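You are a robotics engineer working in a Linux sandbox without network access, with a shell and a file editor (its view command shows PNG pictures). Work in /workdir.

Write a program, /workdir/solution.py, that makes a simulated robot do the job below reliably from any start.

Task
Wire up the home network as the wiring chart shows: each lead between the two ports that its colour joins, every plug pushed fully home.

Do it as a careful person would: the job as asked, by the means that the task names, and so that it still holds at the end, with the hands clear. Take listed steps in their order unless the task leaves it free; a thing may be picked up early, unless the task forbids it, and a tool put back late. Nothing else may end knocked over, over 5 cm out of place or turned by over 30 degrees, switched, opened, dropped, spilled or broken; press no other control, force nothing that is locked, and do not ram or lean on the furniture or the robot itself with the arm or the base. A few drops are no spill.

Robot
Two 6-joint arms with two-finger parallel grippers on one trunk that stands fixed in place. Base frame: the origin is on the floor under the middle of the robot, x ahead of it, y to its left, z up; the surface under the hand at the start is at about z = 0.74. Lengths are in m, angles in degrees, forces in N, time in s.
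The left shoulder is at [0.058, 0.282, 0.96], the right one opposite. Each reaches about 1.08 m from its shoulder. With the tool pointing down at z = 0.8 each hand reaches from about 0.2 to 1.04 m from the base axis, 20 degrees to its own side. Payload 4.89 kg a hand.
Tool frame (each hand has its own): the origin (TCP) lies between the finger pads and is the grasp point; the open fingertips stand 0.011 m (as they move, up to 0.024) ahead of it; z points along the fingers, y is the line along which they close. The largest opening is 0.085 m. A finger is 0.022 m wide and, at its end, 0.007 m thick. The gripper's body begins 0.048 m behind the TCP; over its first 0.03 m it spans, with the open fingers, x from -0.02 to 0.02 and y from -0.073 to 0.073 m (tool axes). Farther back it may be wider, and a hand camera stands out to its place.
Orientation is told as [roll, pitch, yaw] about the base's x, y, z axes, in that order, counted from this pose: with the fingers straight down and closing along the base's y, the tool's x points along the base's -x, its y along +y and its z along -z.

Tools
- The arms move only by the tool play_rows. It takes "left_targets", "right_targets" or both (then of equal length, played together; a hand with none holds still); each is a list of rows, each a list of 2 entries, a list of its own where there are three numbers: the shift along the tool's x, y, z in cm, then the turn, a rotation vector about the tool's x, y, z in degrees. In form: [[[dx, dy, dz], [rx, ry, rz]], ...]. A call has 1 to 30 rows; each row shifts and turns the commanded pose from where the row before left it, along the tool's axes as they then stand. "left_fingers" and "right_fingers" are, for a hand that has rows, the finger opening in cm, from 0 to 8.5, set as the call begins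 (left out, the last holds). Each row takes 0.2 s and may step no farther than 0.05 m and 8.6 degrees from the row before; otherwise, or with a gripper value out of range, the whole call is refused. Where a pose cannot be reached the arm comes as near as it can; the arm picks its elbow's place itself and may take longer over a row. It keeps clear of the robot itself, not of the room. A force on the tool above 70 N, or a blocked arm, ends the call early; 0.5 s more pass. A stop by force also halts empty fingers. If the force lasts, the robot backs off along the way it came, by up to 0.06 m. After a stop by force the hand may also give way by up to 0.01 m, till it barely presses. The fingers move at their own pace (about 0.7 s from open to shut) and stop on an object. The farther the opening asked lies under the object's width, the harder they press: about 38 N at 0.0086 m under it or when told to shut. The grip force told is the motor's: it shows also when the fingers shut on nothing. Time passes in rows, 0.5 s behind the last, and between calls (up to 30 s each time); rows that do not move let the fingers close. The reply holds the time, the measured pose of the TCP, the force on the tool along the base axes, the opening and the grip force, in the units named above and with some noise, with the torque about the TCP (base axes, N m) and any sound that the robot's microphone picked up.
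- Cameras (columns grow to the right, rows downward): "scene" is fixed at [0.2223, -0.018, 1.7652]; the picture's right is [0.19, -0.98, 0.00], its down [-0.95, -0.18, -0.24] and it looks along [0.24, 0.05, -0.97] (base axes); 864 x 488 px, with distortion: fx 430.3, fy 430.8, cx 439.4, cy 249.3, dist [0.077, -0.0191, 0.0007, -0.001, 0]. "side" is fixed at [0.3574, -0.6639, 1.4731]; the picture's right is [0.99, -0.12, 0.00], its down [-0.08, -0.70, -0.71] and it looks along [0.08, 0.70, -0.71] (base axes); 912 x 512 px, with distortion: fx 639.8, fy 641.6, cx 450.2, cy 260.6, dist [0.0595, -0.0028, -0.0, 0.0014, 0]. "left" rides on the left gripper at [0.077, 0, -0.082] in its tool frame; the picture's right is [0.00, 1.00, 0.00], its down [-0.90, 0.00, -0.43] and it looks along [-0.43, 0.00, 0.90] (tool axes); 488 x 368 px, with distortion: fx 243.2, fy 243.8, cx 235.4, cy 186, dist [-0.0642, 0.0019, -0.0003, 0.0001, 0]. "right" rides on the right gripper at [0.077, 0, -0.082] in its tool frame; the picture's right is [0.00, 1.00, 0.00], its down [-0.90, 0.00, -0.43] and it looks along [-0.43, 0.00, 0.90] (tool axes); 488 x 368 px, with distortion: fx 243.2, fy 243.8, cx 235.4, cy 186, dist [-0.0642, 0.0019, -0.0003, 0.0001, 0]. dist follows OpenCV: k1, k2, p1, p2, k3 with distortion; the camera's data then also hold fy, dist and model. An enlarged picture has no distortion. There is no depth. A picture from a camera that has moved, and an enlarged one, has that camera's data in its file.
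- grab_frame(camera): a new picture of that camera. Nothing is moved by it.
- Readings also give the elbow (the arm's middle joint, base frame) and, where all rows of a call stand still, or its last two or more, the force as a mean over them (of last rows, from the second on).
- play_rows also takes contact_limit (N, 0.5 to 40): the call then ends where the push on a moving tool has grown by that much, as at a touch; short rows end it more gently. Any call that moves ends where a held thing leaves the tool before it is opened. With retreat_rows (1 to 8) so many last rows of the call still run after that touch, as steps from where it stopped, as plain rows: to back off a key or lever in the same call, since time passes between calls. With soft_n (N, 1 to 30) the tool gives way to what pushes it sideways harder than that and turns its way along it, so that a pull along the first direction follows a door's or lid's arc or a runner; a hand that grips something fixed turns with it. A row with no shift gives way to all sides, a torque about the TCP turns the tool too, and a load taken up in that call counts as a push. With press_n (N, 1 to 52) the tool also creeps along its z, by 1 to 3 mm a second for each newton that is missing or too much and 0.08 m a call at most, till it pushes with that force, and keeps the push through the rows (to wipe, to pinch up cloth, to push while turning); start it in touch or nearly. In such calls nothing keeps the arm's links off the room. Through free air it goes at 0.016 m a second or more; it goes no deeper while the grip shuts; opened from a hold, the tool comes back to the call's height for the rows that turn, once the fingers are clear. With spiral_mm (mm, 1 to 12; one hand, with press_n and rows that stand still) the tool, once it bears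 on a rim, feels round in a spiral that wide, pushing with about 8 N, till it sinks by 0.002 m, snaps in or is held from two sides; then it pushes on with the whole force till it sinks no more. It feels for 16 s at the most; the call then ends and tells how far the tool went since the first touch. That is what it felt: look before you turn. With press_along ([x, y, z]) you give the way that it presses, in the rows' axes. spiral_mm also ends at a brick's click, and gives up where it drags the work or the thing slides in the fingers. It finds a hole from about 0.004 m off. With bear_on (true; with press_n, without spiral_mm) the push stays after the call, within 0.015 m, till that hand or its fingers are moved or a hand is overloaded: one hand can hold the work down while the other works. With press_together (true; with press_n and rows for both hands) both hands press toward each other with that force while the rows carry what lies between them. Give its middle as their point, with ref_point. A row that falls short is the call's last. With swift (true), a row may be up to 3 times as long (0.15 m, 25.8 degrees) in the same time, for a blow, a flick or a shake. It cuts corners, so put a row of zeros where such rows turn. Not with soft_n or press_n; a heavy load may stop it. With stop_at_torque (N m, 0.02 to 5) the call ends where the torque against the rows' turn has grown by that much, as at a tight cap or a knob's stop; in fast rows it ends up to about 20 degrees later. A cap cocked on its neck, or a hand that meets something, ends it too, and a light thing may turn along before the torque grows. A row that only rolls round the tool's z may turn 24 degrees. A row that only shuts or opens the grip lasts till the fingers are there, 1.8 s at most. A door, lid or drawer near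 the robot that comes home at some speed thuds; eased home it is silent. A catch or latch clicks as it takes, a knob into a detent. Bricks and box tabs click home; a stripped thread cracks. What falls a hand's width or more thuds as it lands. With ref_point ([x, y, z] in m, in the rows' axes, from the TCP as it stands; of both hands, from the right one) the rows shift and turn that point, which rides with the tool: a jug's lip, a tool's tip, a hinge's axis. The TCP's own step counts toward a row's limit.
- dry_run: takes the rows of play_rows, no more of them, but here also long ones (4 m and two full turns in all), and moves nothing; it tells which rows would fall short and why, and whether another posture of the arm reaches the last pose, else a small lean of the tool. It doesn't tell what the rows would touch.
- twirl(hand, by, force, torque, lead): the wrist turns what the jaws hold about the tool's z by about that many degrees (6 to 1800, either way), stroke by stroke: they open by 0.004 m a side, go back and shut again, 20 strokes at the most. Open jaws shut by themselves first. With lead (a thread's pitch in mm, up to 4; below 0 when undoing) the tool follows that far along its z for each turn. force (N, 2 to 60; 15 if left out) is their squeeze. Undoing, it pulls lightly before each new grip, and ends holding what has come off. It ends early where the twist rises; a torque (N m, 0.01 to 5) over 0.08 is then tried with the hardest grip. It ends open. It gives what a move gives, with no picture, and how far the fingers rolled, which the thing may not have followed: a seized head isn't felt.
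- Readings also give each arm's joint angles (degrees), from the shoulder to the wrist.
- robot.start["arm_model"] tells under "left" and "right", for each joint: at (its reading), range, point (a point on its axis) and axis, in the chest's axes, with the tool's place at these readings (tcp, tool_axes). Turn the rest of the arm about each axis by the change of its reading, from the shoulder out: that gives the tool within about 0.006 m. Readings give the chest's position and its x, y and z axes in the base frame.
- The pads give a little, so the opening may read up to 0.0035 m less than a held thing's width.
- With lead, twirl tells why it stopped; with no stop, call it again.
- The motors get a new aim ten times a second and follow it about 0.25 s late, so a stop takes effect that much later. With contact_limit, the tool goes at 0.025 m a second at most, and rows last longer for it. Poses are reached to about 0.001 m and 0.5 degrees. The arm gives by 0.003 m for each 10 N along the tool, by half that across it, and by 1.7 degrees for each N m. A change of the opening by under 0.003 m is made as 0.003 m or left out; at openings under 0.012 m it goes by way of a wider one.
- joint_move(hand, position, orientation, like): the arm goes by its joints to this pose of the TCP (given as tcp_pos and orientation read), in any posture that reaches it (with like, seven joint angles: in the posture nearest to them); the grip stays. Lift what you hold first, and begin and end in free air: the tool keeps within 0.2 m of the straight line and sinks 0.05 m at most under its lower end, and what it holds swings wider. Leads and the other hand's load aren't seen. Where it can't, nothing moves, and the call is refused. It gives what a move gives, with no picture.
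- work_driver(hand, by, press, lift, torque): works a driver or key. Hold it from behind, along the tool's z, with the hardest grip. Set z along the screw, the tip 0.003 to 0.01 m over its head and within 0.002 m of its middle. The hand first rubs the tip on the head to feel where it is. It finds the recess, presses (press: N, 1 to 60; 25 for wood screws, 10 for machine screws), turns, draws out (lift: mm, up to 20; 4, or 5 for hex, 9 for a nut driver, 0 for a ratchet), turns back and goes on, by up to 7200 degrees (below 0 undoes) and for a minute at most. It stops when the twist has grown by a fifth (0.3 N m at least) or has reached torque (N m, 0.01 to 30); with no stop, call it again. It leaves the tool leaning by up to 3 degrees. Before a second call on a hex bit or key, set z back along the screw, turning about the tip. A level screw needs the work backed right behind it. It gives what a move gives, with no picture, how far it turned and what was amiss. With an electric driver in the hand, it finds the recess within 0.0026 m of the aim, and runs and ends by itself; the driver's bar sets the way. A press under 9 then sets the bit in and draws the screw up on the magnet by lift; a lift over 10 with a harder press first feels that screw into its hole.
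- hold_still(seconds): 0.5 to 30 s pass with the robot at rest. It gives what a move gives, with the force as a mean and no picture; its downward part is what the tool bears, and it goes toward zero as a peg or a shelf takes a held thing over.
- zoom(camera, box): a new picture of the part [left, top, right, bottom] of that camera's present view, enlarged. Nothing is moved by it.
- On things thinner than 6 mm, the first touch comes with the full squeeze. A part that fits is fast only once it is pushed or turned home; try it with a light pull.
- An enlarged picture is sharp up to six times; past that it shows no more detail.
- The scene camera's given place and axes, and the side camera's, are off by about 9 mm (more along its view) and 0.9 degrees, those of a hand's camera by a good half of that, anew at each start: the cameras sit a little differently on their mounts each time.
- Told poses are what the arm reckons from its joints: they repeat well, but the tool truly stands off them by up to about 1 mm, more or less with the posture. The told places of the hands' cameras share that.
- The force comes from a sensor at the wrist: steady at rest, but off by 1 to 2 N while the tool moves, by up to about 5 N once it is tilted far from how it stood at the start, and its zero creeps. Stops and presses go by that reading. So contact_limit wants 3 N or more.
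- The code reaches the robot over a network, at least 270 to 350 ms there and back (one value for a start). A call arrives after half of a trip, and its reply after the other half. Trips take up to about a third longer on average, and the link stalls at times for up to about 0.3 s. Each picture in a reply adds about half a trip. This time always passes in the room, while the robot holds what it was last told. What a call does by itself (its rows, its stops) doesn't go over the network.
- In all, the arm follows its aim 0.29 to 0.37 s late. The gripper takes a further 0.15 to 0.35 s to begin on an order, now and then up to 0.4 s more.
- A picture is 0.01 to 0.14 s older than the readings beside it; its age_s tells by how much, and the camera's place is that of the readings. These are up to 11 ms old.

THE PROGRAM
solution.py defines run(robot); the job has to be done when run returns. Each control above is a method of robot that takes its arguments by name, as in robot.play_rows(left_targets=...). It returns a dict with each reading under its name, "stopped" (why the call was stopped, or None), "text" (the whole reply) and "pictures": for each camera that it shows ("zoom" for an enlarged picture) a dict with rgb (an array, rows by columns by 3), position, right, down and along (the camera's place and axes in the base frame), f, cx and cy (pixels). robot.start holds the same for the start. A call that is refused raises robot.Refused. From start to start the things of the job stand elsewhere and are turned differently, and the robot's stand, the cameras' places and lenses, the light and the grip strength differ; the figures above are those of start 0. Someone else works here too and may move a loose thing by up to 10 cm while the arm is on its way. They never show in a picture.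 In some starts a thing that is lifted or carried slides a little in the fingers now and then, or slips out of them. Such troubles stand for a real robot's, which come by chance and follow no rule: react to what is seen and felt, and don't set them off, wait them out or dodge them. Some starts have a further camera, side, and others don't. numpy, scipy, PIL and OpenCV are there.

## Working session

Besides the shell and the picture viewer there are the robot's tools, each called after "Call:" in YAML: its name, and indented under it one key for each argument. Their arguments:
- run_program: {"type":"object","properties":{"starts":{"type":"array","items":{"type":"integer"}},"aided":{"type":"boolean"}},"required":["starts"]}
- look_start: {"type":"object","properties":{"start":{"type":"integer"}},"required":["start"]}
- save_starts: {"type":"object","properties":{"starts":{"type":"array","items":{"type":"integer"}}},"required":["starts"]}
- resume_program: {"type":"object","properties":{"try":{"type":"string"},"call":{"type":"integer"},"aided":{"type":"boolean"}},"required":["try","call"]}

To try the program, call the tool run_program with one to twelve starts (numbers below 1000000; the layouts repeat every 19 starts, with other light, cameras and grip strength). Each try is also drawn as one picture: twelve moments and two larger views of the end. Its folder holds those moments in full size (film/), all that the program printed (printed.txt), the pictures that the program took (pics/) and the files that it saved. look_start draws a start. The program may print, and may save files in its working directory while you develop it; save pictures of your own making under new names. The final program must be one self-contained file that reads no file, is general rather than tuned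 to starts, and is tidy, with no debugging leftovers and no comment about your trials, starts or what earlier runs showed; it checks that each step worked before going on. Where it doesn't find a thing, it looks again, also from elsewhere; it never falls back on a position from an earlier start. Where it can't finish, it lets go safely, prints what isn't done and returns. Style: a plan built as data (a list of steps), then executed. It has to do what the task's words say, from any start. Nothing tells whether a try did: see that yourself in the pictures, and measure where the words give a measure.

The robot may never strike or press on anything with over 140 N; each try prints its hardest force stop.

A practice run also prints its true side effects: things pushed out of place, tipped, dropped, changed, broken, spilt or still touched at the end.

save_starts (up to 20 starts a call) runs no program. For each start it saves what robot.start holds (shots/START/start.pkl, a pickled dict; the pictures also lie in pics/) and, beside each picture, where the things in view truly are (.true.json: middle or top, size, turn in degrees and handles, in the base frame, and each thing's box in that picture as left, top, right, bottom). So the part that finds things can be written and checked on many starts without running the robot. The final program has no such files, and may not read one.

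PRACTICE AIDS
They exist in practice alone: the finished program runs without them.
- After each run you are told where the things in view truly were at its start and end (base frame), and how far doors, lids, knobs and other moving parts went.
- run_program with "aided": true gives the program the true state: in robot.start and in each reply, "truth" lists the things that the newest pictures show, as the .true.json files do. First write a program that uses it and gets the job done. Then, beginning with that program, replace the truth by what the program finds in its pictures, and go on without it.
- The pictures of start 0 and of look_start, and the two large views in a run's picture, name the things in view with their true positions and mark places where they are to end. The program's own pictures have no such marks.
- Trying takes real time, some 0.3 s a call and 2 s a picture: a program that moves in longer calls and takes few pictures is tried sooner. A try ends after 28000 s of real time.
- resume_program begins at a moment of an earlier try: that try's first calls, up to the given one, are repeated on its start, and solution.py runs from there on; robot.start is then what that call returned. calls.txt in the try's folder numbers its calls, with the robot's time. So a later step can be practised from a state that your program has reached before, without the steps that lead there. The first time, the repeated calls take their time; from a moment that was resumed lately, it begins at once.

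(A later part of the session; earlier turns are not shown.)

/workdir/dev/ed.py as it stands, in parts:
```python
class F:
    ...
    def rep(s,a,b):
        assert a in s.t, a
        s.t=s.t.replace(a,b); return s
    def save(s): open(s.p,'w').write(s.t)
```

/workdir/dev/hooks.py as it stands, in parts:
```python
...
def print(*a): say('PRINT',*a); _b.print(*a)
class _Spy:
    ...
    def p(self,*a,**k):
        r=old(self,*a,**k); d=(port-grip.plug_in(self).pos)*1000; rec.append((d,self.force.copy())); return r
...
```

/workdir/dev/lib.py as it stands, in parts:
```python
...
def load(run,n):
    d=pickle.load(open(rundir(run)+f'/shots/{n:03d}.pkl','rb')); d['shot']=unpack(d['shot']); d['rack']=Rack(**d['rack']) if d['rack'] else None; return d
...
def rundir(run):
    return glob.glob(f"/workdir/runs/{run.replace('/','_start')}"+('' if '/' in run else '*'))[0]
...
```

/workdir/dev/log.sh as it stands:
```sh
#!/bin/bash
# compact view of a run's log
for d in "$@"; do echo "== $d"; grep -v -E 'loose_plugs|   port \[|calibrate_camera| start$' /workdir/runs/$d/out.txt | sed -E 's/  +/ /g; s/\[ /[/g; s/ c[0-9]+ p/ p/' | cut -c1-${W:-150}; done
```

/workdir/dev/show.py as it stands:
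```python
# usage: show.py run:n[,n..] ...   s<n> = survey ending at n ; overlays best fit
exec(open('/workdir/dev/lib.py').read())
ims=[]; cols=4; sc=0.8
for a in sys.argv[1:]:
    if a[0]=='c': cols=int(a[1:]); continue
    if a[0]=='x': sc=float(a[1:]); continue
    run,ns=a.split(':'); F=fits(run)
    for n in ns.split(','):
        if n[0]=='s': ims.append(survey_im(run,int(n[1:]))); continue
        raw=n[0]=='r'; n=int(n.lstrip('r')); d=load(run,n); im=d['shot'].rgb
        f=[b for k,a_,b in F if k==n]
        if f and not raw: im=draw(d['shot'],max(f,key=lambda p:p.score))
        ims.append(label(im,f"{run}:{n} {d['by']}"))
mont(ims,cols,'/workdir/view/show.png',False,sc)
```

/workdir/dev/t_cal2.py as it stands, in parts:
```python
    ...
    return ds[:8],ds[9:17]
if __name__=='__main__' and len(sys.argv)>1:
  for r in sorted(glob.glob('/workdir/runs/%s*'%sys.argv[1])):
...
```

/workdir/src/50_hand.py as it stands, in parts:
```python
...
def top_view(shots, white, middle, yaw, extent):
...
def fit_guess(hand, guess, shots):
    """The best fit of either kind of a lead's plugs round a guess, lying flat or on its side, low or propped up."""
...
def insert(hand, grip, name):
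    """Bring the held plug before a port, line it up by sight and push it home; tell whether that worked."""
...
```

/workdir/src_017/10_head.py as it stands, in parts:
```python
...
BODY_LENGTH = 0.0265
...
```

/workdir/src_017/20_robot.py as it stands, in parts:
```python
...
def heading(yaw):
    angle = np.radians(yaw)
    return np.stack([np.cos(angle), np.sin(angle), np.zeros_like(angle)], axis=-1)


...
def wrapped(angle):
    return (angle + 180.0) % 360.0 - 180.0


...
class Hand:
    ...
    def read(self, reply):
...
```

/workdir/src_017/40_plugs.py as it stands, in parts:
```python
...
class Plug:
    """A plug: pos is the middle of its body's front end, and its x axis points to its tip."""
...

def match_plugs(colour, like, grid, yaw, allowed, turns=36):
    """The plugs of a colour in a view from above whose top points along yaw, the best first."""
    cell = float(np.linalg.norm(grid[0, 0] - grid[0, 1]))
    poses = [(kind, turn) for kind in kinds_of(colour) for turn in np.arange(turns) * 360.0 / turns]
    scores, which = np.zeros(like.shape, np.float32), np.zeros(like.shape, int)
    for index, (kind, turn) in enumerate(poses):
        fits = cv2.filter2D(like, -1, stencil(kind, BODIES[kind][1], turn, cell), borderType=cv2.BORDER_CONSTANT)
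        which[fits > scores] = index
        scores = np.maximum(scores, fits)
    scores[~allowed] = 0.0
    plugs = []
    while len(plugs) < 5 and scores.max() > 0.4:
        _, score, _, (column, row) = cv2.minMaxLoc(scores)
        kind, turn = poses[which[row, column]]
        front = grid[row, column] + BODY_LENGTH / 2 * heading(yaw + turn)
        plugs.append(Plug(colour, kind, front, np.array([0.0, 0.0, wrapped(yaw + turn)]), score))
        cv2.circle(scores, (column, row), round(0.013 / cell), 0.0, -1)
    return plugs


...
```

```bash
cd /workdir && W=150 dev/log.sh 021_start74 | sed -n '1,400p' | awk 'NR>60' | head -170; cat dev/hooks.py
```

```text
[793 p116] pick left -> <grip [15.24 0. -19.02] p0.2 roll0> w 0.0122 z 24.8 s0.99 no truth
[812 p117] measure_grip left -> (<grip [16.1 -0.55 -18.99] p0.1 roll0> ) s0.62 moved [0.9 -0.6 0. ] [0.1 -0.1 -0.4] no truth
[828 p117] push dy,dz [-0.4 -0.6] [0.6 0.4] gap:force 11.0:0 8.0:3 6.1:8 4.3:16 0.4:16 -0.5:24 -0.6:36 -0.8:4
[834 p117] insert left modem POWER -> True 
[836 p118] plug_in_port left black modem POWER -> <black barrel [595.4 327.5 786.2] [0. 0.1 -0.3] s0.89> gap -0.0
[855 p124] examine left <black barrel [510.5 152.9 747.2] [0. 0. -110.] s0.70> SETBACK no loose plug where one seemed to lie
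[855 p124] PRINT connect black, battery 12 V: no loose plug where one seemed to lie
[878 p130] examine left -> <black barrel [507.9 72.8 767.3] [-0.5 -1.7 82.8] s0.46> no truth
[878 p130] moves ['tug', 'fetch']
[895 p131] tug left black <hold [545. -165.] away -82 len 0.268> [0.468 -0.19 0.782] [0. 0. -82.199] SETBACK the cable is not where it seemed to lie
[895 p131] PRINT connect black, battery 12 V: the cable is not where it seemed to lie
[916 p137] examine left <black barrel [511.5 155.9 747.2] [0. 0. -110.] s0.69> SETBACK no loose plug where one seemed to lie
[916 p137] PRINT connect black, battery 12 V: no loose plug where one seemed to lie
[939 p143] examine left <black barrel [517.4 82.9 747.2] [0. 0. 90.] s0.64> SETBACK no loose plug where one seemed to lie
[939 p143] PRINT connect black, battery 12 V: no loose plug where one seemed to lie
[962 p149] examine left <black barrel [513.5 183.9 747.2] [0. 0. 100.] s0.63> SETBACK no loose plug where one seemed to lie
[962 p149] PRINT connect black, battery 12 V: no loose plug where one seemed to lie
[985 p155] examine left <black barrel [517.4 63.9 747.2] [0. 0. -90.] s0.61> SETBACK no loose plug where one seemed to lie
[985 p155] PRINT connect black, battery 12 V: no loose plug where one seemed to lie
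[1008 p161] examine left -> <black barrel [521.8 219.8 769.4] [-3.6 -0.8 71.9] s0.46> no truth
[1008 p161] moves ['tug', 'fetch']
[1024 p162] tug left black <hold [514. 23.] away -69 len 0.198> [0.468 -0.051 0.782] [0. 0. -69.095] SETBACK the cable is not where it seemed to lie
[1024 p162] PRINT connect black, battery 12 V: the cable is not where it seemed to lie
[1044 p168] examine left <black barrel [511.5 155.9 747.2] [0. 0. -110.] s0.70> SETBACK no loose plug where one seemed to lie
[1044 p168] PRINT connect black, battery 12 V: no loose plug where one seemed to lie
[1059 p172] next_to_clear red -> (None 0.0920) 
[1074 p178] examine left -> <red barrel [341.3 -174.4 746.2] [-0.7 -0. -90.5] s0.97> no truth
[1077 p178] drift [1.2 -0.7 3.1]
[1084 p178] stop at [341. -173.4 764.7] [0.4 -0.9 0.7] w 0.0221
[1088 p179] pick left -> <grip [14.02 0. -18.84] p-0.1 roll0> w 0.0122 z 24.9 s1.00 no truth
[1110 p180] measure_grip left -> (<grip [14.18 -0.09 -18.76] p-0.5 roll0> ) s0.61 moved [0.2 -0.1 0.1] [0. -0.3 0.2] no truth
[1125 p180] push dy,dz [0.1 -0.3] [0.3 0.5] gap:force 10.7:0 7.6:3 6.7:9 5.7:18 2.7:23 0.7:27 0.8:0
[1130 p180] insert left router POWER -> True 
[1132 p181] plug_in_port left red router POWER -> <red barrel [594.7 35.2 786.2] [0. -0. -0.1] s0.99> gap 0.4
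[1165 p187] examine right -> <red barrel [304. -159.8 745.9] [-3.1 -0. -99.8] s0.96> no truth
[1177 p188] pick right -> <grip [14.97 0. -18.04] p-0.2 roll0> w 0.0122 z 24.2 s1.00 no truth
[1203 p189] measure_grip right -> (<grip [13.62 -0.97 -18.15] p-0.2 roll0> ) s0.73 moved [-1.4 -1. -0.1] [-0.1 -0. 0.2] no truth
[1220 p189] push dy,dz [0.2 -0.7] [0.1 -0.2] gap:force 11.0:-1 7.7:1 5.3:7 3.5:12 -0.5:12 -0.5:24 -0.5:34 -0.7:3
[1225 p189] insert right battery 9 V -> True 
[1227 p190] plug_in_port right red battery 9 V -> <red barrel [594. 155.1 785.9] [-0. -0. -0.2] s0.86> gap -0.7
[1238 p194] next_to_clear white -> (None 0.0920) 
[1254 p200] examine right -> <white usb [297.5 349.9 744.9] [-1.1 0. -116.5] s0.60> no truth
[1262 p200] REACH right hand out of reach, approached as far as the arm can: row 13 (row 13: the arm would meet the other arm; short by 0.0 m and 7.0 
[1262 p200] stop at [299.5 351.1 865.7] [0.4 0.7 -0.4] w 0.0349
[1271 p201] pick right -> <grip [14.12 -0. -19.8 ] p-0.1 roll0> w 0.0173 z 24.9 s0.75 no truth
[1295 p202] measure_grip right -> (<grip [12.57 -0.18 -19.84] p-0.2 roll0> ) s0.48 moved [-1.6 -0.2 -0. ] [-0. -0. 0.1] no truth
[1295 p202] port None
[1305 p202] push dy,dz [-0.1 0.5] [-0.3 0. ] gap:force 10.3:4 7.6:8 7.5:19 7.9:4
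[1323 p202] feel_for_port right -> False [586.4 107.7 805.9] [-8.2 4.8 4.9] right joints allow a turn about the tool's z of: [140.0, -210.0] | the rig
[1326 p202] push dy,dz [1.1 -0.1] [1.2 -0.1] gap:force 7.6:8 7.6:18 7.6:11
[1326 p203] measure_grip right -> (<grip [12.18 -0.06 -19.55] p-0.8 roll0> ) s0.48 moved [-0.4 -0.1 0.3] [-0. -0.7 0.1] no truth
[1328 p204] measure_grip right -> (<grip [12.17 -0.11 -19.19] p-1.6 roll0> ) s0.52 moved [-0. -0. 0.4] [-0. -0.8 0.1] no truth
[1328 p204] port None
[1328 p204] drift [2.8 -2.4 -3.2]
[1338 p204] push dy,dz [0.1 -1.6] [-0.4 -0.8] gap:force 10.7:3 7.9:5 7.9:17 8.1:3
[1345 p204] STOP stopped in row 2 (right hand): it sank and bears again, or is held from two sides; the commanded pose is now the measured one
[1345 p204] stop at [587.3 108.3 806.5] [-2. 0.4 -1. ] w 0.0166
[1345 p204] feel_for_port right -> False [587.3 108.3 806.5] [-2. 0.4 -1. ] right joints allow a turn about the tool's z of: [140.0, -210.0] | the rig
[1350 p204] push dy,dz [2.5 -0.8] [1.9 -1. ] gap:force 8.0:2 7.8:12 7.7:19 7.8:2
[1350 p205] measure_grip right -> (<grip [11.31 -0.28 -19.06] p-2.0 roll0> ) s0.49 moved [-0.9 -0.3 0.2] [-0. -0.4 0.1] no truth
[1352 p206] measure_grip right -> (<grip [11.39 -0.1 -18.83] p-2.5 roll0> ) s0.55 moved [0.1 0.2 0.2] [-0. -0.4 0.1] no truth
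[1352 p206] port None
[1362 p206] push dy,dz [-0.5 2.3] [-0.3 2. ] gap:force 10.2:0 9.2:9 9.1:20 9.2:3
[1379 p206] feel_for_port right -> False [587.8 106.1 806.8] [-9.4 6. 0. ] right joints allow a turn about the tool's z of: [140.0, -200.0] | the righ
[1382 p206] push dy,dz [3.3 -1.5] [3.3 -1.6] gap:force 8.4:9 8.3:19 8.4:9
[1382 p207] measure_grip right -> (<grip [11.22 0.11 -18.77] p-2.6 roll0> ) s0.54 moved [-0.2 0.1 0.1] [0. -0.1 0.1] no truth
[1385 p207] insert right battery USB -> False 
[1402 p207] drift [3.6 -0.2 -2.7]
[1415 p207] put_down right 0.0000 -> None 
[1424 p210] plug_in_port right white battery USB -> None 
[1443 p216] examine right -> <white usb [353.3 339. 752.8] [106.9 14.9 41. ] s0.93> no truth
[1456 p217] pick right -> <grip [13.45 0. -21.96] p14.1 roll90> w 0.0099 z 31.7 s0.75 no truth
[1478 p217] put_down right 55.0000 -> None 
[1498 p223] examine right -> <white usb [353.5 353.6 753.8] [99.1 16.6 36.4] s0.85> no truth
[1498 p223] moves ['part']
[1510 p223] stop at [354.2 353.9 782.3] [0.9 0.4 1.1] w 0.0
[1512 p223] stop at [353.4 353.7 782.1] [0.3 0.3 1.8] w 0.0
[1516 p223] slide right [0.353 0.354 0.786] [0. 0. 36.438] [-0.048 -0.014 0. ] -> None 
[1536 p229] examine right -> <white usb [355.4 352.2 748.4] [120.7 0. 37.8] s0.82> no truth
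[1536 p229] moves ['tug', 'fetch']
[1552 p230] cable width 0.0032 z 25.0
[1565 p230] tug right white <hold [337. 274.] away -82 len 0.088> [0.3 0.175 0.782] [0. 0. 72.71] -> None 
[1585 p236] examine right -> <white usb [350. 282.4 748.4] [122.9 0. 33.3] s0.78> no truth
[1585 p236] moves ['tug', 'fetch']
[1600 p237] cable width 0.0026 z 24.1
[1612 p237] tug right white <hold [308. 232.] away -111 len 0.068> [0.256 0.155 0.782] [0. 0. 53.724] -> None 
[1646 p243] examine left -> <white barrel [302.2 222.2 746.2] [0.1 -0. 55.1] s0.97> no truth
[1655 p243] stop at [301.7 219.6 784.2] [-0.1 -1.1 1.1] w 0.0221
[1656 p243] pick left <white barrel [302.2 222.2 746.2] [0.1 -0. 55.1] s0.97> SETBACK the fingers came down on something
[1656 p243] PRINT connect white, battery USB: the fingers came down on something
[1680 p249] examine left -> <white usb [309.3 203.6 748.7] [123.2 0. 31.5] s0.90> no truth
[1680 p249] moves ['part']
[1691 p249] slide left <white usb [309.3 203.6 748.7] [123.2 0. 31.5] s0.90> [0.309 0.204 0.781] [0. 0. 31.488] [0.049 0.01 0. ] SETBACK the fingertip
[1691 p249] PRINT connect white, battery USB: the fingertips did not meet the plug
[1717 p255] examine left -> <white usb [311.4 200. 748.7] [123.4 0. 26.7] s0.93> no truth
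[1717 p255] moves ['tug', 'fetch']
[1731 p256] stop at [273.7 11.5 764.5] [0.4 -0.5 0.2] w 0.0128
[1734 p256] cable width 0.0032 z 24.4
[1752 p256] tug left white <hold [275. 13.] away -57 len 0.213> [0.284 -0.213 0.782] [0. 0. -93.74] -> None 
[1773 p262] examine left -> <white barrel [308.4 -51.8 752.7] [11. -1.4 41.3] s0.62> no truth
[1773 p262] moves ['tug', 'fetch']
[1790 p263] cable width 0.0029 z 24.4
[1803 p263] tug left white <hold [287. -116.] away -86 len 0.073> [0.274 -0.222 0.782] [0. 0. -101.594] -> None 
[1823 p269] examine left -> <white barrel [309.8 -122.5 753. ] [11.7 -1.5 41.9] s0.64> no truth
[1823 p269] moves ['tug', 'fetch']
[1836 p270] pick left -> <grip [13.92 0. -19.25] p-1.5 roll90> w 0.0099 z 32.4 s0.44 no truth
[1858 p270] put_down left 55.0000 -> None 
[1858 p270] PRINT connect white, battery USB: the plug is not in yet
[1858 p270] PRINT connect white, battery USB: the plug is not in yet
[1858 p270] PRINT connect white, battery USB: the plug is not in yet
[1858 p270] PRINT connect white, battery USB: the plug is not in yet
[1858 p270] PRINT connect white, battery USB: the plug is not in yet
[1858 p270] PRINT connect white, battery USB: the plug is not in yet
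[1877 p276] examine left -> <white usb [319.5 -103.8 751.8] [113.5 5. 20.6] s0.89> no truth
[1877 p276] moves ['part']
[1888 p276] stop at [318.8 -104.6 783.4] [0.1 -0.2 -0.3] w 0.0
[1902 p276] slide left [0.319 -0.104 0.784] [0. 0. 20.617] [0.05 0.001 0. ] -> None 
[1922 p282] examine left -> <white barrel [303.8 -76.6 752.5] [8.6 2.2 33.5] s0.50> no truth
[1922 p282] moves ['tug', 'fetch']
[1936 p283] tug left white <hold [311. -239.] away 88 len 0.258> [0.467 0.24 0.782] [0. 0. -117.269] SETBACK the cable is not where it seemed to lie
[1936 p283] PRINT connect white, drive POWER: the cable is not where it seemed to lie
[1957 p289] examine left -> <white barrel [309.9 -28.5 746.2] [1.5 0. 60. ] s0.99> no truth
[1969 p290] pick left -> <grip [13.87 0. -19.47] p-0.8 roll0> w 0.0122 z 25.9 s0.96 no truth
[1991 p291] measure_grip left -> (<grip [14.32 0.72 -19.16] p-1.6 roll0> ) s0.72 moved [0.5 0.7 0.3] [-0.1 -0.8 0.2] no truth
[1991 p291] drift [0.6 -0.2 2.6]
[2005 p291] push dy,dz [-0.5 -0.9] [-0.6 -0.4] gap:force 10.9:0 7.6:2 5.5:8 3.7:13 -0.1:14 -0.2:26 -0.2:2
[2011 p291] insert left drive POWER -> True 
[2012 p292] plug_in_port left white drive POWER -> <white barrel [595.8 -170.1 786.2] [-0. -0.1 -0.2] s0.96> gap -0.8
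[2017 p293] plug_in_port left black modem POWER -> <black barrel [595.1 326.4 786.2] [0. 0.1 0.8] s0.84> gap 0.2
[2019 p294] plug_in_port left blue modem LAN -> <blue lan [595.6 282.4 786.2] [-0. -0.1 0.8] s0.98> gap -0.3
[2038 p300] examine left -> <black barrel [511.4 183.5 747.4] [-0.4 6.6 97.2] s0.70> no truth
[2038 p300] moves ['part']
[2048 p300] stop at [512.9 182.2 779.9] [0.4 0.4 1.5] w 0.0
[2062 p300] slide left [0.511 0.184 0.777] [0. 0. 97.207] [-0.023 0.044 0. ] -> None 
[2082 p306] examine left -> <black barrel [514. 68.7 754. ] [-7.8 0.4 -94.7] s0.44> no truth
[2093 p307] pick left <black barrel [514. 68.7 754. ] [-7.8 0.4 -94.7] s0.44> SETBACK the plug has moved
[2093 p307] PRINT connect black, battery 12 V: the plug has moved
[2119 p313] examine left <black barrel [520.4 58.6 747.2] [0. 0. -100.] s0.80> SETBACK no loose plug where one seemed to lie
[2119 p313] PRINT connect black, battery 12 V: no loose plug where one seemed to lie
[2143 p319] examine left -> <black barrel [510.9 186. 756.6] [-5.3 1.9 94.3] s0.64> no truth
[2143 p319] moves ['tug', 'fetch']
[2161 p320] stop at [532.9 113.6 768.3] [-0.2 0. 1.5] w 0.0128
[2164 p320] cable width 0.0029 z 28.6
[2172 p320] stop at [425.6 106.1 781.2] [1.8 -1.2 -0.4] w 0.0026
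[2178 p320] tug left black <hold [526. 114.] away -86 len 0.073> [0.385 0.113 0.782] [0. 0. -149.729] -> None 
[2200 p326] examine left -> <black barrel [372.8 144. 746.2] [2.3 0. 120. ] s0.68> no truth
[2212 p327] pick left -> <grip [13.85 -0. -18.75] p0.3 roll0> w 0.0122 z 24.6 s0.77 no truth
[2230 p328] measure_grip left -> (<grip [14.46 -0.35 -18.77] p0.3 roll0> ) s0.62 moved [0.6 -0.4 -0. ] [0.1 0. -0.4] no truth
[2245 p328] push dy,dz [-0.6 -0.6] [0.5 0.3] gap:force 11.3:1 8.6:4 6.9:11 4.9:17 0.1:15 0.0:28 -0.1:2
[2250 p328] insert left battery 12 V -> True 
[2252 p329] plug_in_port left black battery 12 V -> <black barrel [596.8 199.9 786.2] [-0. 0. 0.8] s0.70> gap -1.6
[2254 p330] plug_in_port left red battery 9 V -> <red barrel [595.2 155. 786.2] [0. -0. -0.1] s0.88> gap -0.0
[2257 p330] stop at [592.6 154.4 913.1] [-0.6 -1.4 -4. ] w 0.0301
[2262 p330] stop at [589.8 115.3 923.7] [-0.3 0.1 -4.5] w 0.0294
[2266 p330] stop at [618. 142.9 919.7] [-1.1 -1.7 -5. ] w 0.0301
[2271 p330] stop at [603.8 106.8 924. ] [-1.2 0.9 -4.3] w 0.0294
[2291 p336] examine left <white barrel [602.5 130.7 747.2] [0. 0. 90.] s0.63> SETBACK no loose plug where one seemed to lie
[2291 p336] PRINT connect white, battery USB: no loose plug where one seemed to lie
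[2328 p342] examine right <white usb [618.2 -271.3 747.2] [0. 0. 130.] s0.70> SETBACK no loose plug where one seemed to lie
[2328 p342] PRINT connect white, battery USB: no loose plug where one seemed to lie
[2371 p348] examine left <white barrel [546.6 -191.3 746.9] [0. 0. -170.] s0.63> SETBACK no loose plug where one seemed to lie
[2371 p348] PRINT connect white, battery USB: no loose plug where one seemed to lie
[2402 p354] examine left <white barrel [577.3 -188.3 747.2] [0. 0. -0.] s0.55> SETBACK no loose plug where one seemed to lie
[2402 p354] PRINT connect white, battery USB: no loose plug where one seemed to lie
[2433 p358] moves ['tug']
[2433 p358] PRINT connect white, battery USB: there is no way to draw the plug by its cable
[2448 p364] examine right <white barrel [599.6 130.7 746.9] [0. 0. 100.] s0.63> SETBACK no loose plug where one seemed to lie
[2448 p364] PRINT connect white, battery USB: no loose plug where one seemed to lie
[2489 p370] examine left <white barrel [546.6 -188.3 746.9] [0. 0. -170.] s0.66> SETBACK no loose plug where one seemed to lie
[2489 p370] PRINT connect white, battery USB: no loose plug where one seemed to lie

# ================= dev hooks
import pickle as _pk, time as _time, os as _os, builtins as _b, traceback as _tb
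np.set_printoptions(precision=4,suppress=True,linewidth=200)
_OUT=None; _S=dict(n=0,t=0.0,truth=[],depth=0,calls=0,t0=_time.time())
def say(*a):
    global _OUT
    if _OUT is None: _OUT=open('out.txt','w'); _os.makedirs('shots',exist_ok=True)
    _b.print(f"[{_S['t']:5.0f} c{_S['calls']} p{_S['n']}]"+' '*_S['depth'],*a,file=_OUT,flush=True)
def print(*a): say('PRINT',*a); _b.print(*a)
class _Spy:
    def __init__(s,r): s._r=r; s.start=r.start
    def __getattr__(s,k):
        f=getattr(s._r,k)
        if k=='Refused': return f
        def g(**kw):
            if _S['t']>LIMIT: raise SystemError('dev time limit')
            rep=f(**kw); _S['calls']+=1
            if rep.get('t') is not None: _S['t']=rep['t']
            if k=='zoom': _S['truth']=[d for d in rep.get('truth',[]) if 'plug' in d['name']]
            h=rep.get('heard'); _S['text']=' | '.join(l for l in rep.get('text','').split('\n') if ': ' not in l[:24])[:500]
            if h and str(h)!='snap': say('  heard',h)
            if rep.get('stopped') and 'as much as was asked' not in rep['stopped']: say('  STOP',rep['stopped'][:150])
            if 'out of reach' in rep.get('text',''): say('  REACH',[l for l in rep['text'].split('\n') if 'out of reach' in l][0][:200])
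            return rep
        return g
def _fmt(v):
    if isinstance(v,Plug): return f"<{v.colour} {v.kind} {(v.middle*1000).round(1)} {v.angles.round(1)} s{v.score:.2f}>"
    if isinstance(v,Grip): return f"<grip {(v.offset*1000).round(2)} p{v.pitch:.1f} roll{v.plug.angles[0]:.0f}>"
    if isinstance(v,Hand): return v.side
    if isinstance(v,Hold): return f'<hold {(v.pos[:2]*1000).round()} away {v.away:.0f} len {v.length:.3f}>'
    if isinstance(v,np.ndarray): return str(v.round(3))
    if isinstance(v,(Job,Shot,set,Rack)): return ''
    if isinstance(v,(list,tuple)): return '('+' '.join(_fmt(x) for x in v)+')'
    if isinstance(v,float): return f"{v:.4f}"
    return str(v)
def _true(p):
    c=[d for d in _S['truth'] if d['name'].startswith(p.colour)]
    if not c: return 'no truth'
    ahead={'lan':0.0115,'barrel':0.0133,'usb':0.0135}[p.kind]
    m=p.world([-ahead,0,0]); d=min(c,key=lambda d:np.linalg.norm(np.array(d['centre'])-m))
    return f"err {((m-np.array(d['centre']))*1000).round(1)} yaw {wrapped(p.angles[2]-d['yaw']-90):.1f} tilt {d['tilt']}"
def _wrap(owner,name,extra=None):
    f=owner[name] if isinstance(owner,dict) else getattr(owner,name)
    def g(*a,**k):
        _S['depth']+=1
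        try: r=f(*a,**k)
        except Setback as e:
            _S['depth']-=1; say(name,*[_fmt(x) for x in a],'SETBACK',e); raise
        _S['depth']-=1
        say(name,*[_fmt(x) for x in a if not isinstance(x,(Plug,Grip))],'->',_fmt(r),extra(a,r) if extra else '')
        return r
    if isinstance(owner,dict): owner[name]=g
    else: setattr(owner,name,g)
_look=Hand.look
def _look2(self,target,zoom):
    s=_look(self,target,zoom); _S['n']+=1
    if _OUT is None: say('start')
    _pk.dump(dict(shot={**vars(s),'rgb':s.rgb.astype('u1')},truth=_S['truth'],pos=self.pos,angles=self.angles,width=self.width,white=self.white,side=self.side,
                  rack=vars(self.rack) if self.rack else None,target=target,by=_tb.extract_stack(limit=2)[0].name),open(f"shots/{_S['n']:03d}.pkl",'wb'))
    return s
Hand.look=_look2
_fit=fit_plug
def fit_plug(plug,shots,*a,**k):
    r=_fit(plug,shots,*a,**k)
    _pk.dump((_S['n'],vars(plug),vars(r)),open('fits.pkl','ab'))
    _S['fit']=(plug,r)
    return r
_play=Hand.play
def _play2(self,rows,fingers=None,**o):
    r=_play(self,rows,fingers,**o)
    if _S.get('trace'): say('    .',(self.pos*1000).round(1),self.angles.round(1),self.force.round(1),self.width)
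    elif self.stopped: say('    stop at',(self.pos*1000).round(1),self.force.round(1),'w',self.width)
    return r
Hand.play=_play2
_push=push_home
def push_home(hand,grip,port):
    rec=[((port-grip.plug_in(hand).pos)*1000,hand.force.copy())]; old=Hand.play
    def p(self,*a,**k):
        r=old(self,*a,**k); d=(port-grip.plug_in(self).pos)*1000; rec.append((d,self.force.copy())); return r
    Hand.play=p
    try: return _push(hand,grip,port)
    finally:
        Hand.play=old
        say('  push dy,dz',rec[0][0][1:].round(1),rec[-1][0][1:].round(1),'gap:force',' '.join(f"{d[0]:.1f}:{-f[0]:.0f}" for d,f in rec))
_moves_for=Job.moves_for
def _mf(self,plug):
    r=_moves_for(self,plug)
    if r[0]!=self.fetch: say('  moves',[m.__name__ for m in r])
    return r
Job.moves_for=_mf
_reckon=Hand.reckon
def _rk(self):
    e=(self.pos-self.aim)*1000
    if np.abs(e).max()>2.5: say('  drift',e.round(1))
    _reckon(self)
Hand.reckon=_rk
_grip=Hand.grip
def _grip2(self,o):
    w=_grip(self,o)
    if _tb.extract_stack(limit=2)[0].name=='tug': say('  cable width',w,'z',round((self.pos[2]-self.rack.origin[2])*1000,1))
    return w
Hand.grip=_grip2
_G=globals()
_wrap(_G,'examine',lambda a,r:_true(r))
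_wrap(_G,'pick',lambda a,r:f"w {a[0].width} z {(a[0].pos[2]-a[0].rack.origin[2])*1000:.1f} s{_S['fit'][1].score:.2f} "+_true(_S['fit'][1]))
_wrap(_G,'measure_grip',lambda a,r:f"s{_S['fit'][1].score:.2f} moved {((_S['fit'][1].pos-_S['fit'][0].pos)*1000).round(1)} {(_S['fit'][1].angles-_S['fit'][0].angles).round(1)} "+_true(_S['fit'][1]))
_wrap(_G,'feel_for_port',lambda a,r:f"{(a[0].pos*1000).round(1)} {a[0].force} "+_S['text'])
for _n in ('tug','slide','put_down','insert','press_again'): _wrap(_G,_n)
_wrap(_G,'plug_in_port',lambda a,r:'' if r is None else f'gap {-1000*a[0].rack.local(r.pos)[0]:.1f}')
_loc=locate_port
def locate_port(shot,rack,name,middle,*a,**k):
    r=_loc(shot,rack,name,middle,*a,**k)
    if _tb.extract_stack(limit=2)[0].name=='insert': say('  port',None if r is None else ((r-middle)*1000).round(1))
    if _tb.extract_stack(limit=2)[0].name=='insert' and name in MISAIM and name not in _S:
        _S[name]=1; r=(middle if r is None else r)+0.001*np.array(MISAIM[name])
    return r
MISAIM={}; LIMIT=2600
_wrap(Job,'calibrate_camera',lambda a,r:f"{a[0].hand.rack.origin} {a[0].hand.rack.yaw:.2f} {a[0].hand.white}")
for _n in ('loose_plugs','wiring_plan','next_to_clear'): _wrap(Job,_n)
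_run=run
def run(robot):
    try: _run(_Spy(robot))
    except SystemError: print('dev time limit')
    except BaseException:
        say(_tb.format_exc()); raise
    finally: say('END real',round(_time.time()-_S['t0']))
```

```bash
cd /workdir && python dev/show.py 021/74:s198,200,201,202,216,229,249,s122,124,130 c4 x0.75; cat dev/lib.py; cat dev/t_white.py | head -40
```

```text
import glob,pickle,json,time,sys,os
sys.path.insert(0,"/workdir")
for _f in sorted(glob.glob('/workdir/src/*.py')): exec(compile(open(_f).read(),_f,'exec'))
from dev.mont import mont
np.set_printoptions(precision=4,suppress=True,linewidth=170)
def unpack(d): return Shot(**{**d,'rgb':d['rgb'].astype('f4')})
def oldshot(p,mount):
    ax=Rotation.from_matrix(np.array([p['right'],p['down'],p['along']]).T).as_matrix()
    return Shot(p['rgb'].astype('f4'),np.array(p['position']),ax,p['f'],np.array([p['cx'],p['cy']])).remounted(mount)
def draw(shot,plug,col=(0,255,0),im=None):
    im=shot.rgb.astype('u1').copy() if im is None else im
    for u,v in shot.project(plug.world(outline(plug,shot)[0])): cv2.circle(im,(int(round(u*8)),int(round(v*8))),6,col,-1,cv2.LINE_AA,3)
    t=solids(plug.kind)[2]
    cv2.polylines(im,[(cv2.convexHull(shot.project(plug.world(t)).astype('f4'))*8).astype(int)],True,(255,0,255),1,cv2.LINE_AA,3)
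    return im
def load(run,n):
    d=pickle.load(open(rundir(run)+f'/shots/{n:03d}.pkl','rb')); d['shot']=unpack(d['shot']); d['rack']=Rack(**d['rack']) if d['rack'] else None; return d
def fits(run):
    out=[]; f=open(rundir(run)+'/fits.pkl','rb')
    while True:
        try: n,a,b=pickle.load(f); out.append((n,Plug(**a),Plug(**b)))
        except EOFError: return out
def label(im,t,flip=True):
    im=np.ascontiguousarray(im[::-1,::-1] if flip else im).astype('u1'); cv2.putText(im,str(t),(4,18),0,0.6,(0,255,255),2); return im
def survey_im(run,n,cell=0.0015):
    ds=[load(run,k) for k in range(n-3,n+1)]; r=ds[0]['rack']
    g=r.world(plane_grid(np.array([0.06,0.42,0.007]),np.array([-cell,0,0]),np.array([0,-cell,0]),(int(0.44/cell),int(0.84/cell))))
    return label(mosaic([d['shot'] for d in ds],g)[0],f'{run}:{n}',False)
def rundir(run):
    return glob.glob(f"/workdir/runs/{run.replace('/','_start')}"+('' if '/' in run else '*'))[0]
def cases(runs,by):
    """(run,n,first guess,last fit) of every logged picture taken by that function"""
    for run in runs:
        F=fits(run); ns=sorted({n for n,_,_ in F})
        for n in ns:
            d=load(run,n)
            if d['by']==by:
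                f=[(a,b) for k,a,b in F if k==n]
                yield run,n,d,f
def terr(p,truth):
    c=[d for d in truth if d['name'].startswith(p.colour)]
    if not c: return np.full(5,np.nan)
    ahead={'lan':0.0115,'barrel':0.0133,'usb':0.0135}[p.kind]
    m=p.world([-ahead,0,0]); d=min(c,key=lambda d:np.linalg.norm(np.array(d['centre'])-m))
    e=(m-np.array(d['centre']))@turned([0,0,p.angles[2]])*1000
    return np.r_[e,p.angles[1]-(90-d['tilt']),wrapped(p.angles[2]-d['yaw']-90)]
import os; os.environ['OMP_NUM_THREADS']='1'; os.environ['OPENBLAS_NUM_THREADS']='1'
exec(open('/workdir/dev/lib.py').read())
old={**globals()}; exec(open('/workdir/src_017/50_hand.py').read(),old)
runs=[os.path.basename(r).replace('_start','/') for p in ('016','017') for r in sorted(glob.glob('/workdir/runs/%s*'%p)) if '017_start22' not in r]
if not os.path.exists('/tmp/ex.pkl'):
    L=[]
    for run in runs:
        F_=fits(run)
        import re
        for l in open(rundir(run)+'/out.txt'):
            m=re.search(r' p(\d+)\] +examine \w+ ->',l)
            if m: L.append((run,int(m[1]),vars([b for k,_,b in F_ if k==int(m[1])][-1])))
    pickle.dump(L,open('/tmp/ex.pkl','wb'))
ims=[]; L=pickle.load(open('/tmp/ex.pkl','rb')); more=0
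for run,n,p in L:
    p=Plug(**p); d=load(run,n); op=p.section[0]+0.01
    s0=old['strands_near'](d['shot'],d['white'],p); s1=strands_near(d['shot'],d['white'],p)
    a,b=len(crowding(s0,op)),len(crowding(s1,op))
    if (a>20)!=(b>20) or (run,n) in (('017/21',91),('017/21',97),('017/51',158)):
        im=d['shot'].rgb.astype('u1').copy(); pts=p.pos+np.c_[s1,np.full(len(s1),-0.002)]@turned([0,0,p.angles[2]]).T
        for u,v in d['shot'].project(pts): cv2.circle(im,(int(u),int(v)),1,(255,0,255),-1)
        h,w=im.shape[:2]; ims.append(label(im[:,w//5:-w//5],f"{run[4:]}:{n} {a}>{b}"))
print(len(L),len(ims)); mont(ims[:24],8,'/workdir/view/show.png',False,0.62)
```

View /workdir/view/show.png

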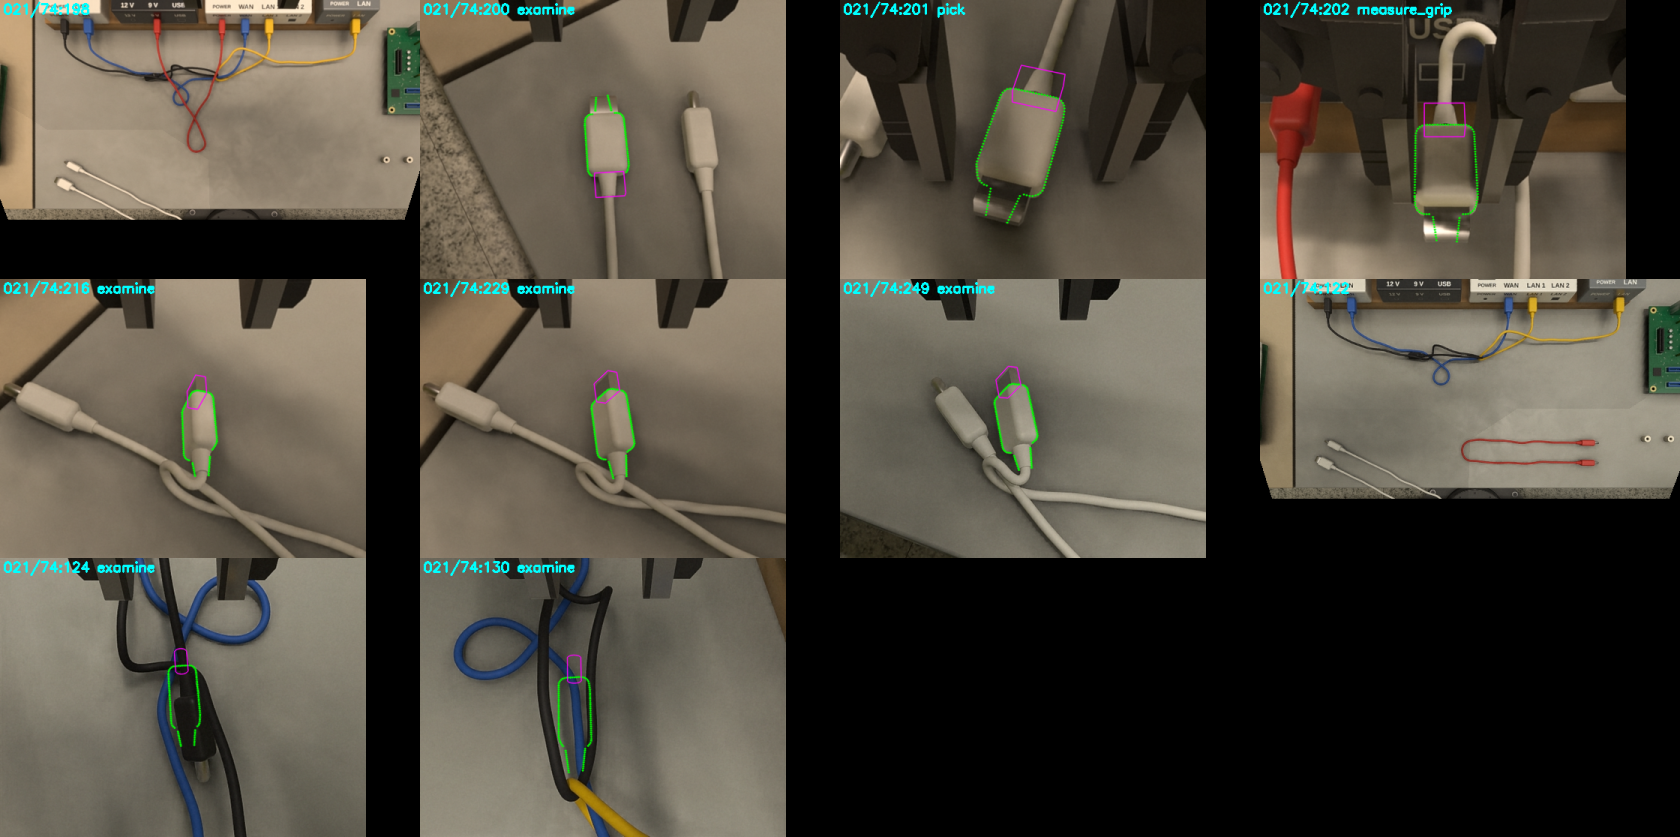

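```bash
cd /workdir && nproc && free -g | head -2 && cp -r src src_021 && cat dev/ed.py && cat > dev/t_ex.py <<'EOF'
import os; os.environ['OMP_NUM_THREADS']='1'; os.environ['OPENBLAS_NUM_THREADS']='1'
exec(open('/workdir/dev/lib.py').read())
import re, types, multiprocessing as mp
cv2.setNumThreads(1)
runs=[os.path.basename(r).replace('_start','/') for p in ('016','017','021') for r in sorted(glob.glob('/workdir/runs/%s*'%p)) if '017_start22' not in r]
L=[]
for run in runs:
    for l in open(rundir(run)+'/out.txt'):
        m=re.search(r' p(\d+)\] +examine \w+ (-> )?<(\w+) (\w+) \[([^\]]*)\] \[([^\]]*)\] s([\d.]+)>',l)
        if m: L.append((run,int(m[1]),bool(m[2]),m[3],m[4],np.array(m[5].split(),float)/1000,np.array(m[6].split(),float),float(m[7])))
def work(c):
    run,n,ok,colour,kind,mid,ang,s=c
    d0,d=load(run,n-1),load(run,n)
    hand=types.SimpleNamespace(rack=d['rack'],white=d['white']); shots=[d0['shot'],d['shot']]
    yaw=d['angles'][2]; middle=d['target']
    plug=Plug(colour,kind,middle+BODY_LENGTH/2*heading(yaw),np.array([0,0,wrapped(yaw)]))
    view=top_view(shots[1:],hand.white,middle,yaw,(0.13,0.13))
    near=view.seen&(np.linalg.norm(view.grid-middle,axis=-1)<0.02)
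    out=[]; t=time.time()
    G=[('f',g) for g in match_plugs(colour,view.like[colour],view.grid,yaw,near,range(-90,90,10))[:2]]+[('b',g) for g in match_plugs(colour,view.like[colour],view.grid,yaw,near,range(90,270,10))[:2]]+[('s',plug)]
    for tag,g in G:
        out.append((tag,g.score,vars(fit_guess(hand,g,shots))))
    return c,out,time.time()-t
if __name__=='__main__':
    print(len(L))
    with mp.Pool(os.cpu_count()) as p: R=p.map(work,L,chunksize=2)
    pickle.dump(R,open('/tmp/ex2.pkl','wb'))
EOF
python - <<'EOF'
import sys; sys.path.insert(0,'/workdir')
from dev.ed import F
f=F('src/40_plugs.py')
f.rep("def match_plugs(colour, like, grid, yaw, allowed, turns=36):","def match_plugs(colour, like, grid, yaw, allowed, turns=range(0, 360, 10)):")
f.rep("for turn in np.arange(turns) * 360.0 / turns]","for turn in turns]")
f.save()
EOF
grep -n "turns" src/*.py
```

```text
2
               total        used        free      shared  buff/cache   available
Mem:               3           0           3           0           0           3
class F:
    def __init__(s,p): s.p='/workdir/'+p; s.t=open(s.p).read()
    def cut(s,a,b,new):
        i=s.t.index(a); j=s.t.index(b,i) if b else len(s.t); s.t=s.t[:i]+new+s.t[j:]; return s
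    def rep(s,a,b):
        assert a in s.t, a
        s.t=s.t.replace(a,b); return s
    def save(s): open(s.p,'w').write(s.t)
src/40_plugs.py:96:def match_plugs(colour, like, grid, yaw, allowed, turns=range(0, 360, 10)):
src/40_plugs.py:99:    poses = [(kind, turn) for kind in kinds_of(colour) for turn in turns]
```

```bash
cd /workdir && cat > /tmp/one.py <<'EOF'
__name__='x'
exec(open('/workdir/dev/t_ex.py').read())
print(len(L))
for c in L:
    if c[0]=='021/74' and c[1] in (124,130,137,200,262,300,306,313,319):
        c,out,t=work(c); print(c[:5],c[5].round(3),c[6],c[7],round(t,1))
        for tag,gs,f in out:
            p=Plug(**f); print('   ',tag,round(gs,2),p.kind,(p.middle*1000).round(1),p.angles.round(0),round(p.score,2))
EOF
time python /tmp/one.py
```

```text
579
('021/74', 124, False, 'black', 'barrel') [0.51  0.153 0.747] [   0.    0. -110.] 0.7 4.8
    f 0.62 barrel [510.4 161.6 765.5] [ -4.   2. -94.] 0.34
    f 0.47 barrel [511.6 170.3 769.2] [  -0.   -8. -124.] 0.18
    b 0.59 barrel [513.3 153.3 765.3] [  2.  -7. 144.] 0.19
    b 0.54 barrel [512.2 161.7 767.9] [ -3.   2. 129.] 0.16
    s 0.0 barrel [511.3 154.3 750.3] [   3.    7. -109.] 0.27
('021/74', 130, True, 'black', 'barrel') [0.508 0.073 0.767] [-0.5 -1.7 82.8] 0.46 3.7
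    f 0.42 barrel [507.9  72.7 767.4] [-1. -2. 83.] 0.57
    b 0.53 barrel [508.3  63.2 764.4] [  3.  -3. -88.] 0.38
    b 0.41 barrel [512.5  76.6 746.4] [  5.  -7. -92.] 0.4
    s 0.0 barrel [513.3  84.6 746.8] [-6. -5. 84.] 0.3
('021/74', 137, False, 'black', 'barrel') [0.511 0.156 0.747] [   0.    0. -110.] 0.69 4.7
    f 0.63 barrel [510.7 165.8 765.2] [ -3.   1. -93.] 0.38
    f 0.47 barrel [511.9 171.1 768.9] [  -1.   -7. -124.] 0.16
    b 0.59 barrel [513.5 153.6 765.7] [  4.  -7. 144.] 0.18
    b 0.54 barrel [508.6 152.3 753.2] [ -1.  -4. 133.] 0.19
    s 0.0 barrel [516.6 158.4 747.1] [   0.   -3. -103.] 0.28
('021/74', 200, True, 'white', 'usb') [0.298 0.35  0.745] [  -1.1    0.  -116.5] 0.6 8.4
    f 0.9 usb [298.1 350.6 746.6] [-3. -6. 62.] 0.62
    f 0.49 usb [298.4 351.8 744.4] [ 2. -0. 63.] 0.62
    b 0.66 usb [297.5 350.  744.3] [  -4.    2. -118.] 0.74
    b 0.54 usb [293.5 338.  749.6] [  -1.    2. -101.] 0.14
    s 0.0 usb [298.2 350.7 746.6] [-3. -6. 62.] 0.65
('021/74', 262, True, 'white', 'barrel') [ 0.308 -0.052  0.753] [11.  -1.4 41.3] 0.62 8.7
    f 0.74 barrel [308.4 -51.8 752.7] [11. -1. 41.] 0.62
    f 0.44 usb [292.  -62.3 747.1] [ 1. -2. 78.] 0.2
    b 0.63 barrel [297.6 -59.2 753.7] [  -1.   -2. -153.] 0.29
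    s 0.0 barrel [308.4 -51.9 752.9] [11. -2. 41.] 0.63
('021/74', 300, True, 'black', 'barrel') [0.511 0.184 0.747] [-0.4  6.6 97.2] 0.7 3.7
    f 0.71 barrel [511.4 183.4 747.6] [ 1.  6. 97.] 0.7
    f 0.59 barrel [513.6 186.6 741.6] [-1. 10. 94.] 0.45
    b 0.7 barrel [513.5 176.  746.8] [ -6.   4. -88.] 0.37
    b 0.67 barrel [511.9 173.7 752.1] [  8.  -9. -93.] 0.51
    s 0.0 barrel [511.4 183.4 747.5] [ 1.  6. 98.] 0.72
('021/74', 306, True, 'black', 'barrel') [0.514 0.069 0.754] [ -7.8   0.4 -94.7] 0.44 4.7
    f 0.72 barrel [512.1  52.9 751.6] [ -3.  -2. -96.] 0.3
    f 0.65 barrel [514.3  71.7 753.6] [-10.   1. -95.] 0.42
    b 0.62 barrel [514.   72.6 749.4] [-0.  9. 87.] 0.35
    b 0.52 barrel [514.1  82.9 746.5] [ 0.  1. 89.] 0.51
    s 0.0 barrel [515.   72.3 763. ] [ -3.  -9. -94.] 0.29
('021/74', 313, False, 'black', 'barrel') [0.52  0.059 0.747] [   0.    0. -100.] 0.8 3.8
    f 0.73 barrel [510.   58.9 765.2] [ -3.  -3. -99.] 0.34
    f 0.72 barrel [515.   71.8 761.5] [ -2. -14. -93.] 0.36
    b 0.59 barrel [514.3  80.3 762.7] [ 2. -0. 81.] 0.37
    s 0.0 barrel [512.9  53.8 752.3] [ -5.  -0. -98.] 0.39
('021/74', 319, True, 'black', 'barrel') [0.511 0.186 0.757] [-5.3  1.9 94.3] 0.64 4.4
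    f 0.74 barrel [510.1 176.2 764.6] [ -3.  -2. -96.] 0.38
    f 0.55 barrel [512.8 183.5 747.1] [  3.   4. -89.] 0.4
    b 0.58 barrel [510.9 186.1 756.8] [-5.  1. 94.] 0.66
    b 0.53 barrel [516.1 151.4 773.3] [  4. -11. 156.] 0.25
    s 0.0 barrel [513.1 166.3 743.4] [  9.  -3. -98.] 0.34
real	0m47.458s
user	0m44.350s
sys	0m3.091s
```

```bash
cd /workdir && (nohup python dev/t_ex.py > /tmp/t_ex.log 2>&1 &) ; python dev/show.py 021/74:124,137,149,161,300,306,313,319,s298,s317,s334,s340 c4 x0.75
```

```text
(no output)
```

View /workdir/view/show.png

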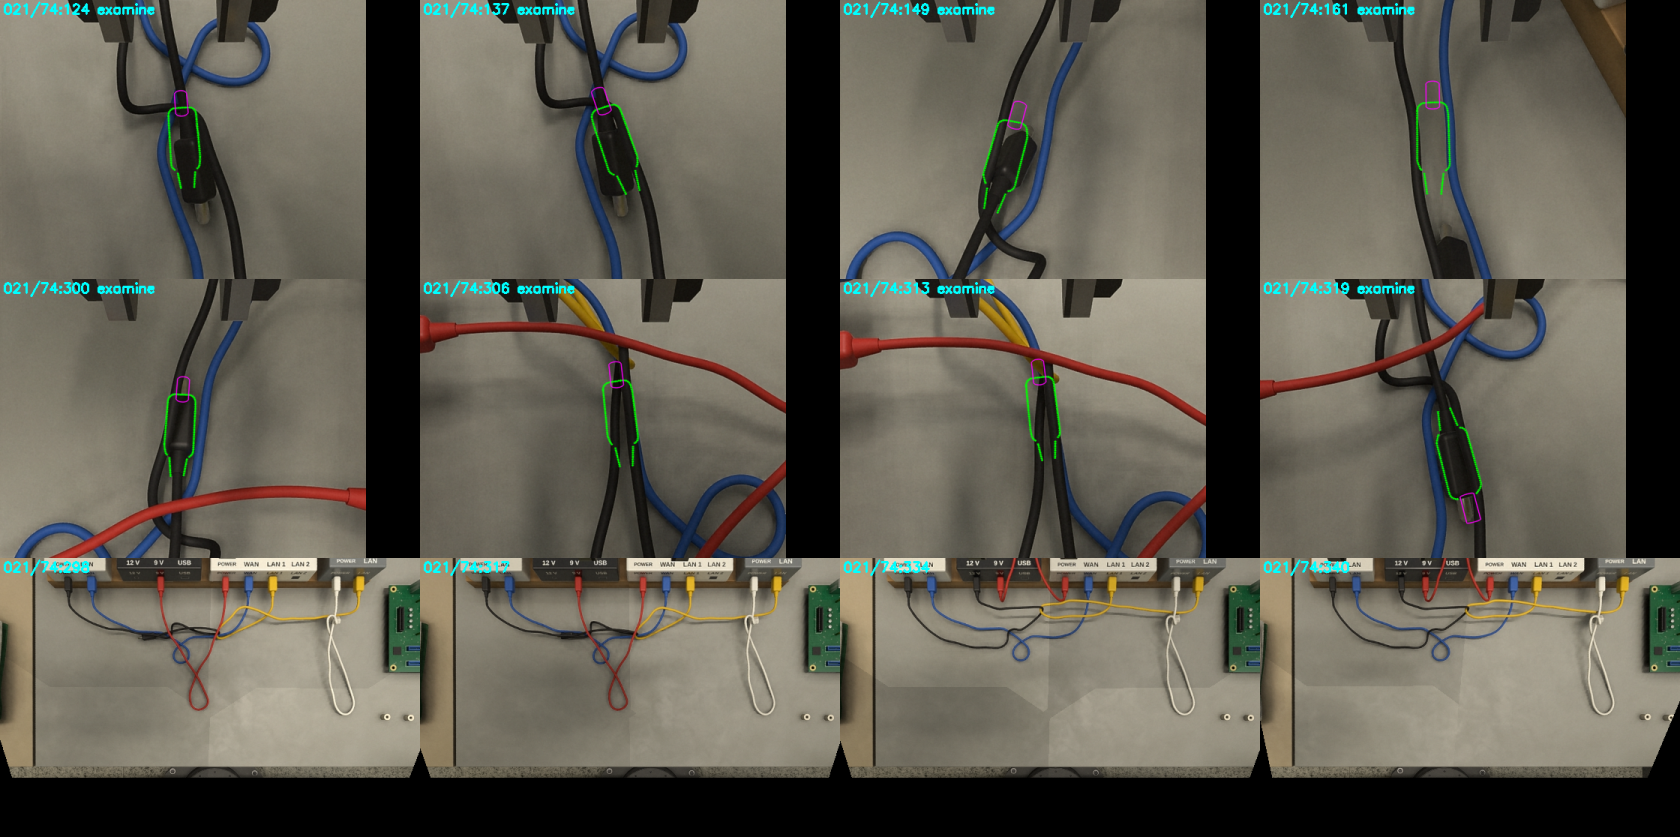

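```bash
sleep 570; cat /tmp/t_ex.log; ls -la /tmp/ex2.pkl
```

```text
579ls: cannot access '/tmp/ex2.pkl': No such file or directory
```

```bash
sleep 570; cat /tmp/t_ex.log; ls -la /tmp/ex2.pkl
```

```text
579ls: cannot access '/tmp/ex2.pkl': No such file or directory
```

```bash
for i in $(seq 57); do [ -f /tmp/ex2.pkl ] && break; sleep 10; done; cat /tmp/t_ex.log; ls -la /tmp/ex2.pkl
```

```text
579
-rw-r--r-- 1 agent agent 652046 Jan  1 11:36 /tmp/ex2.pkl
```

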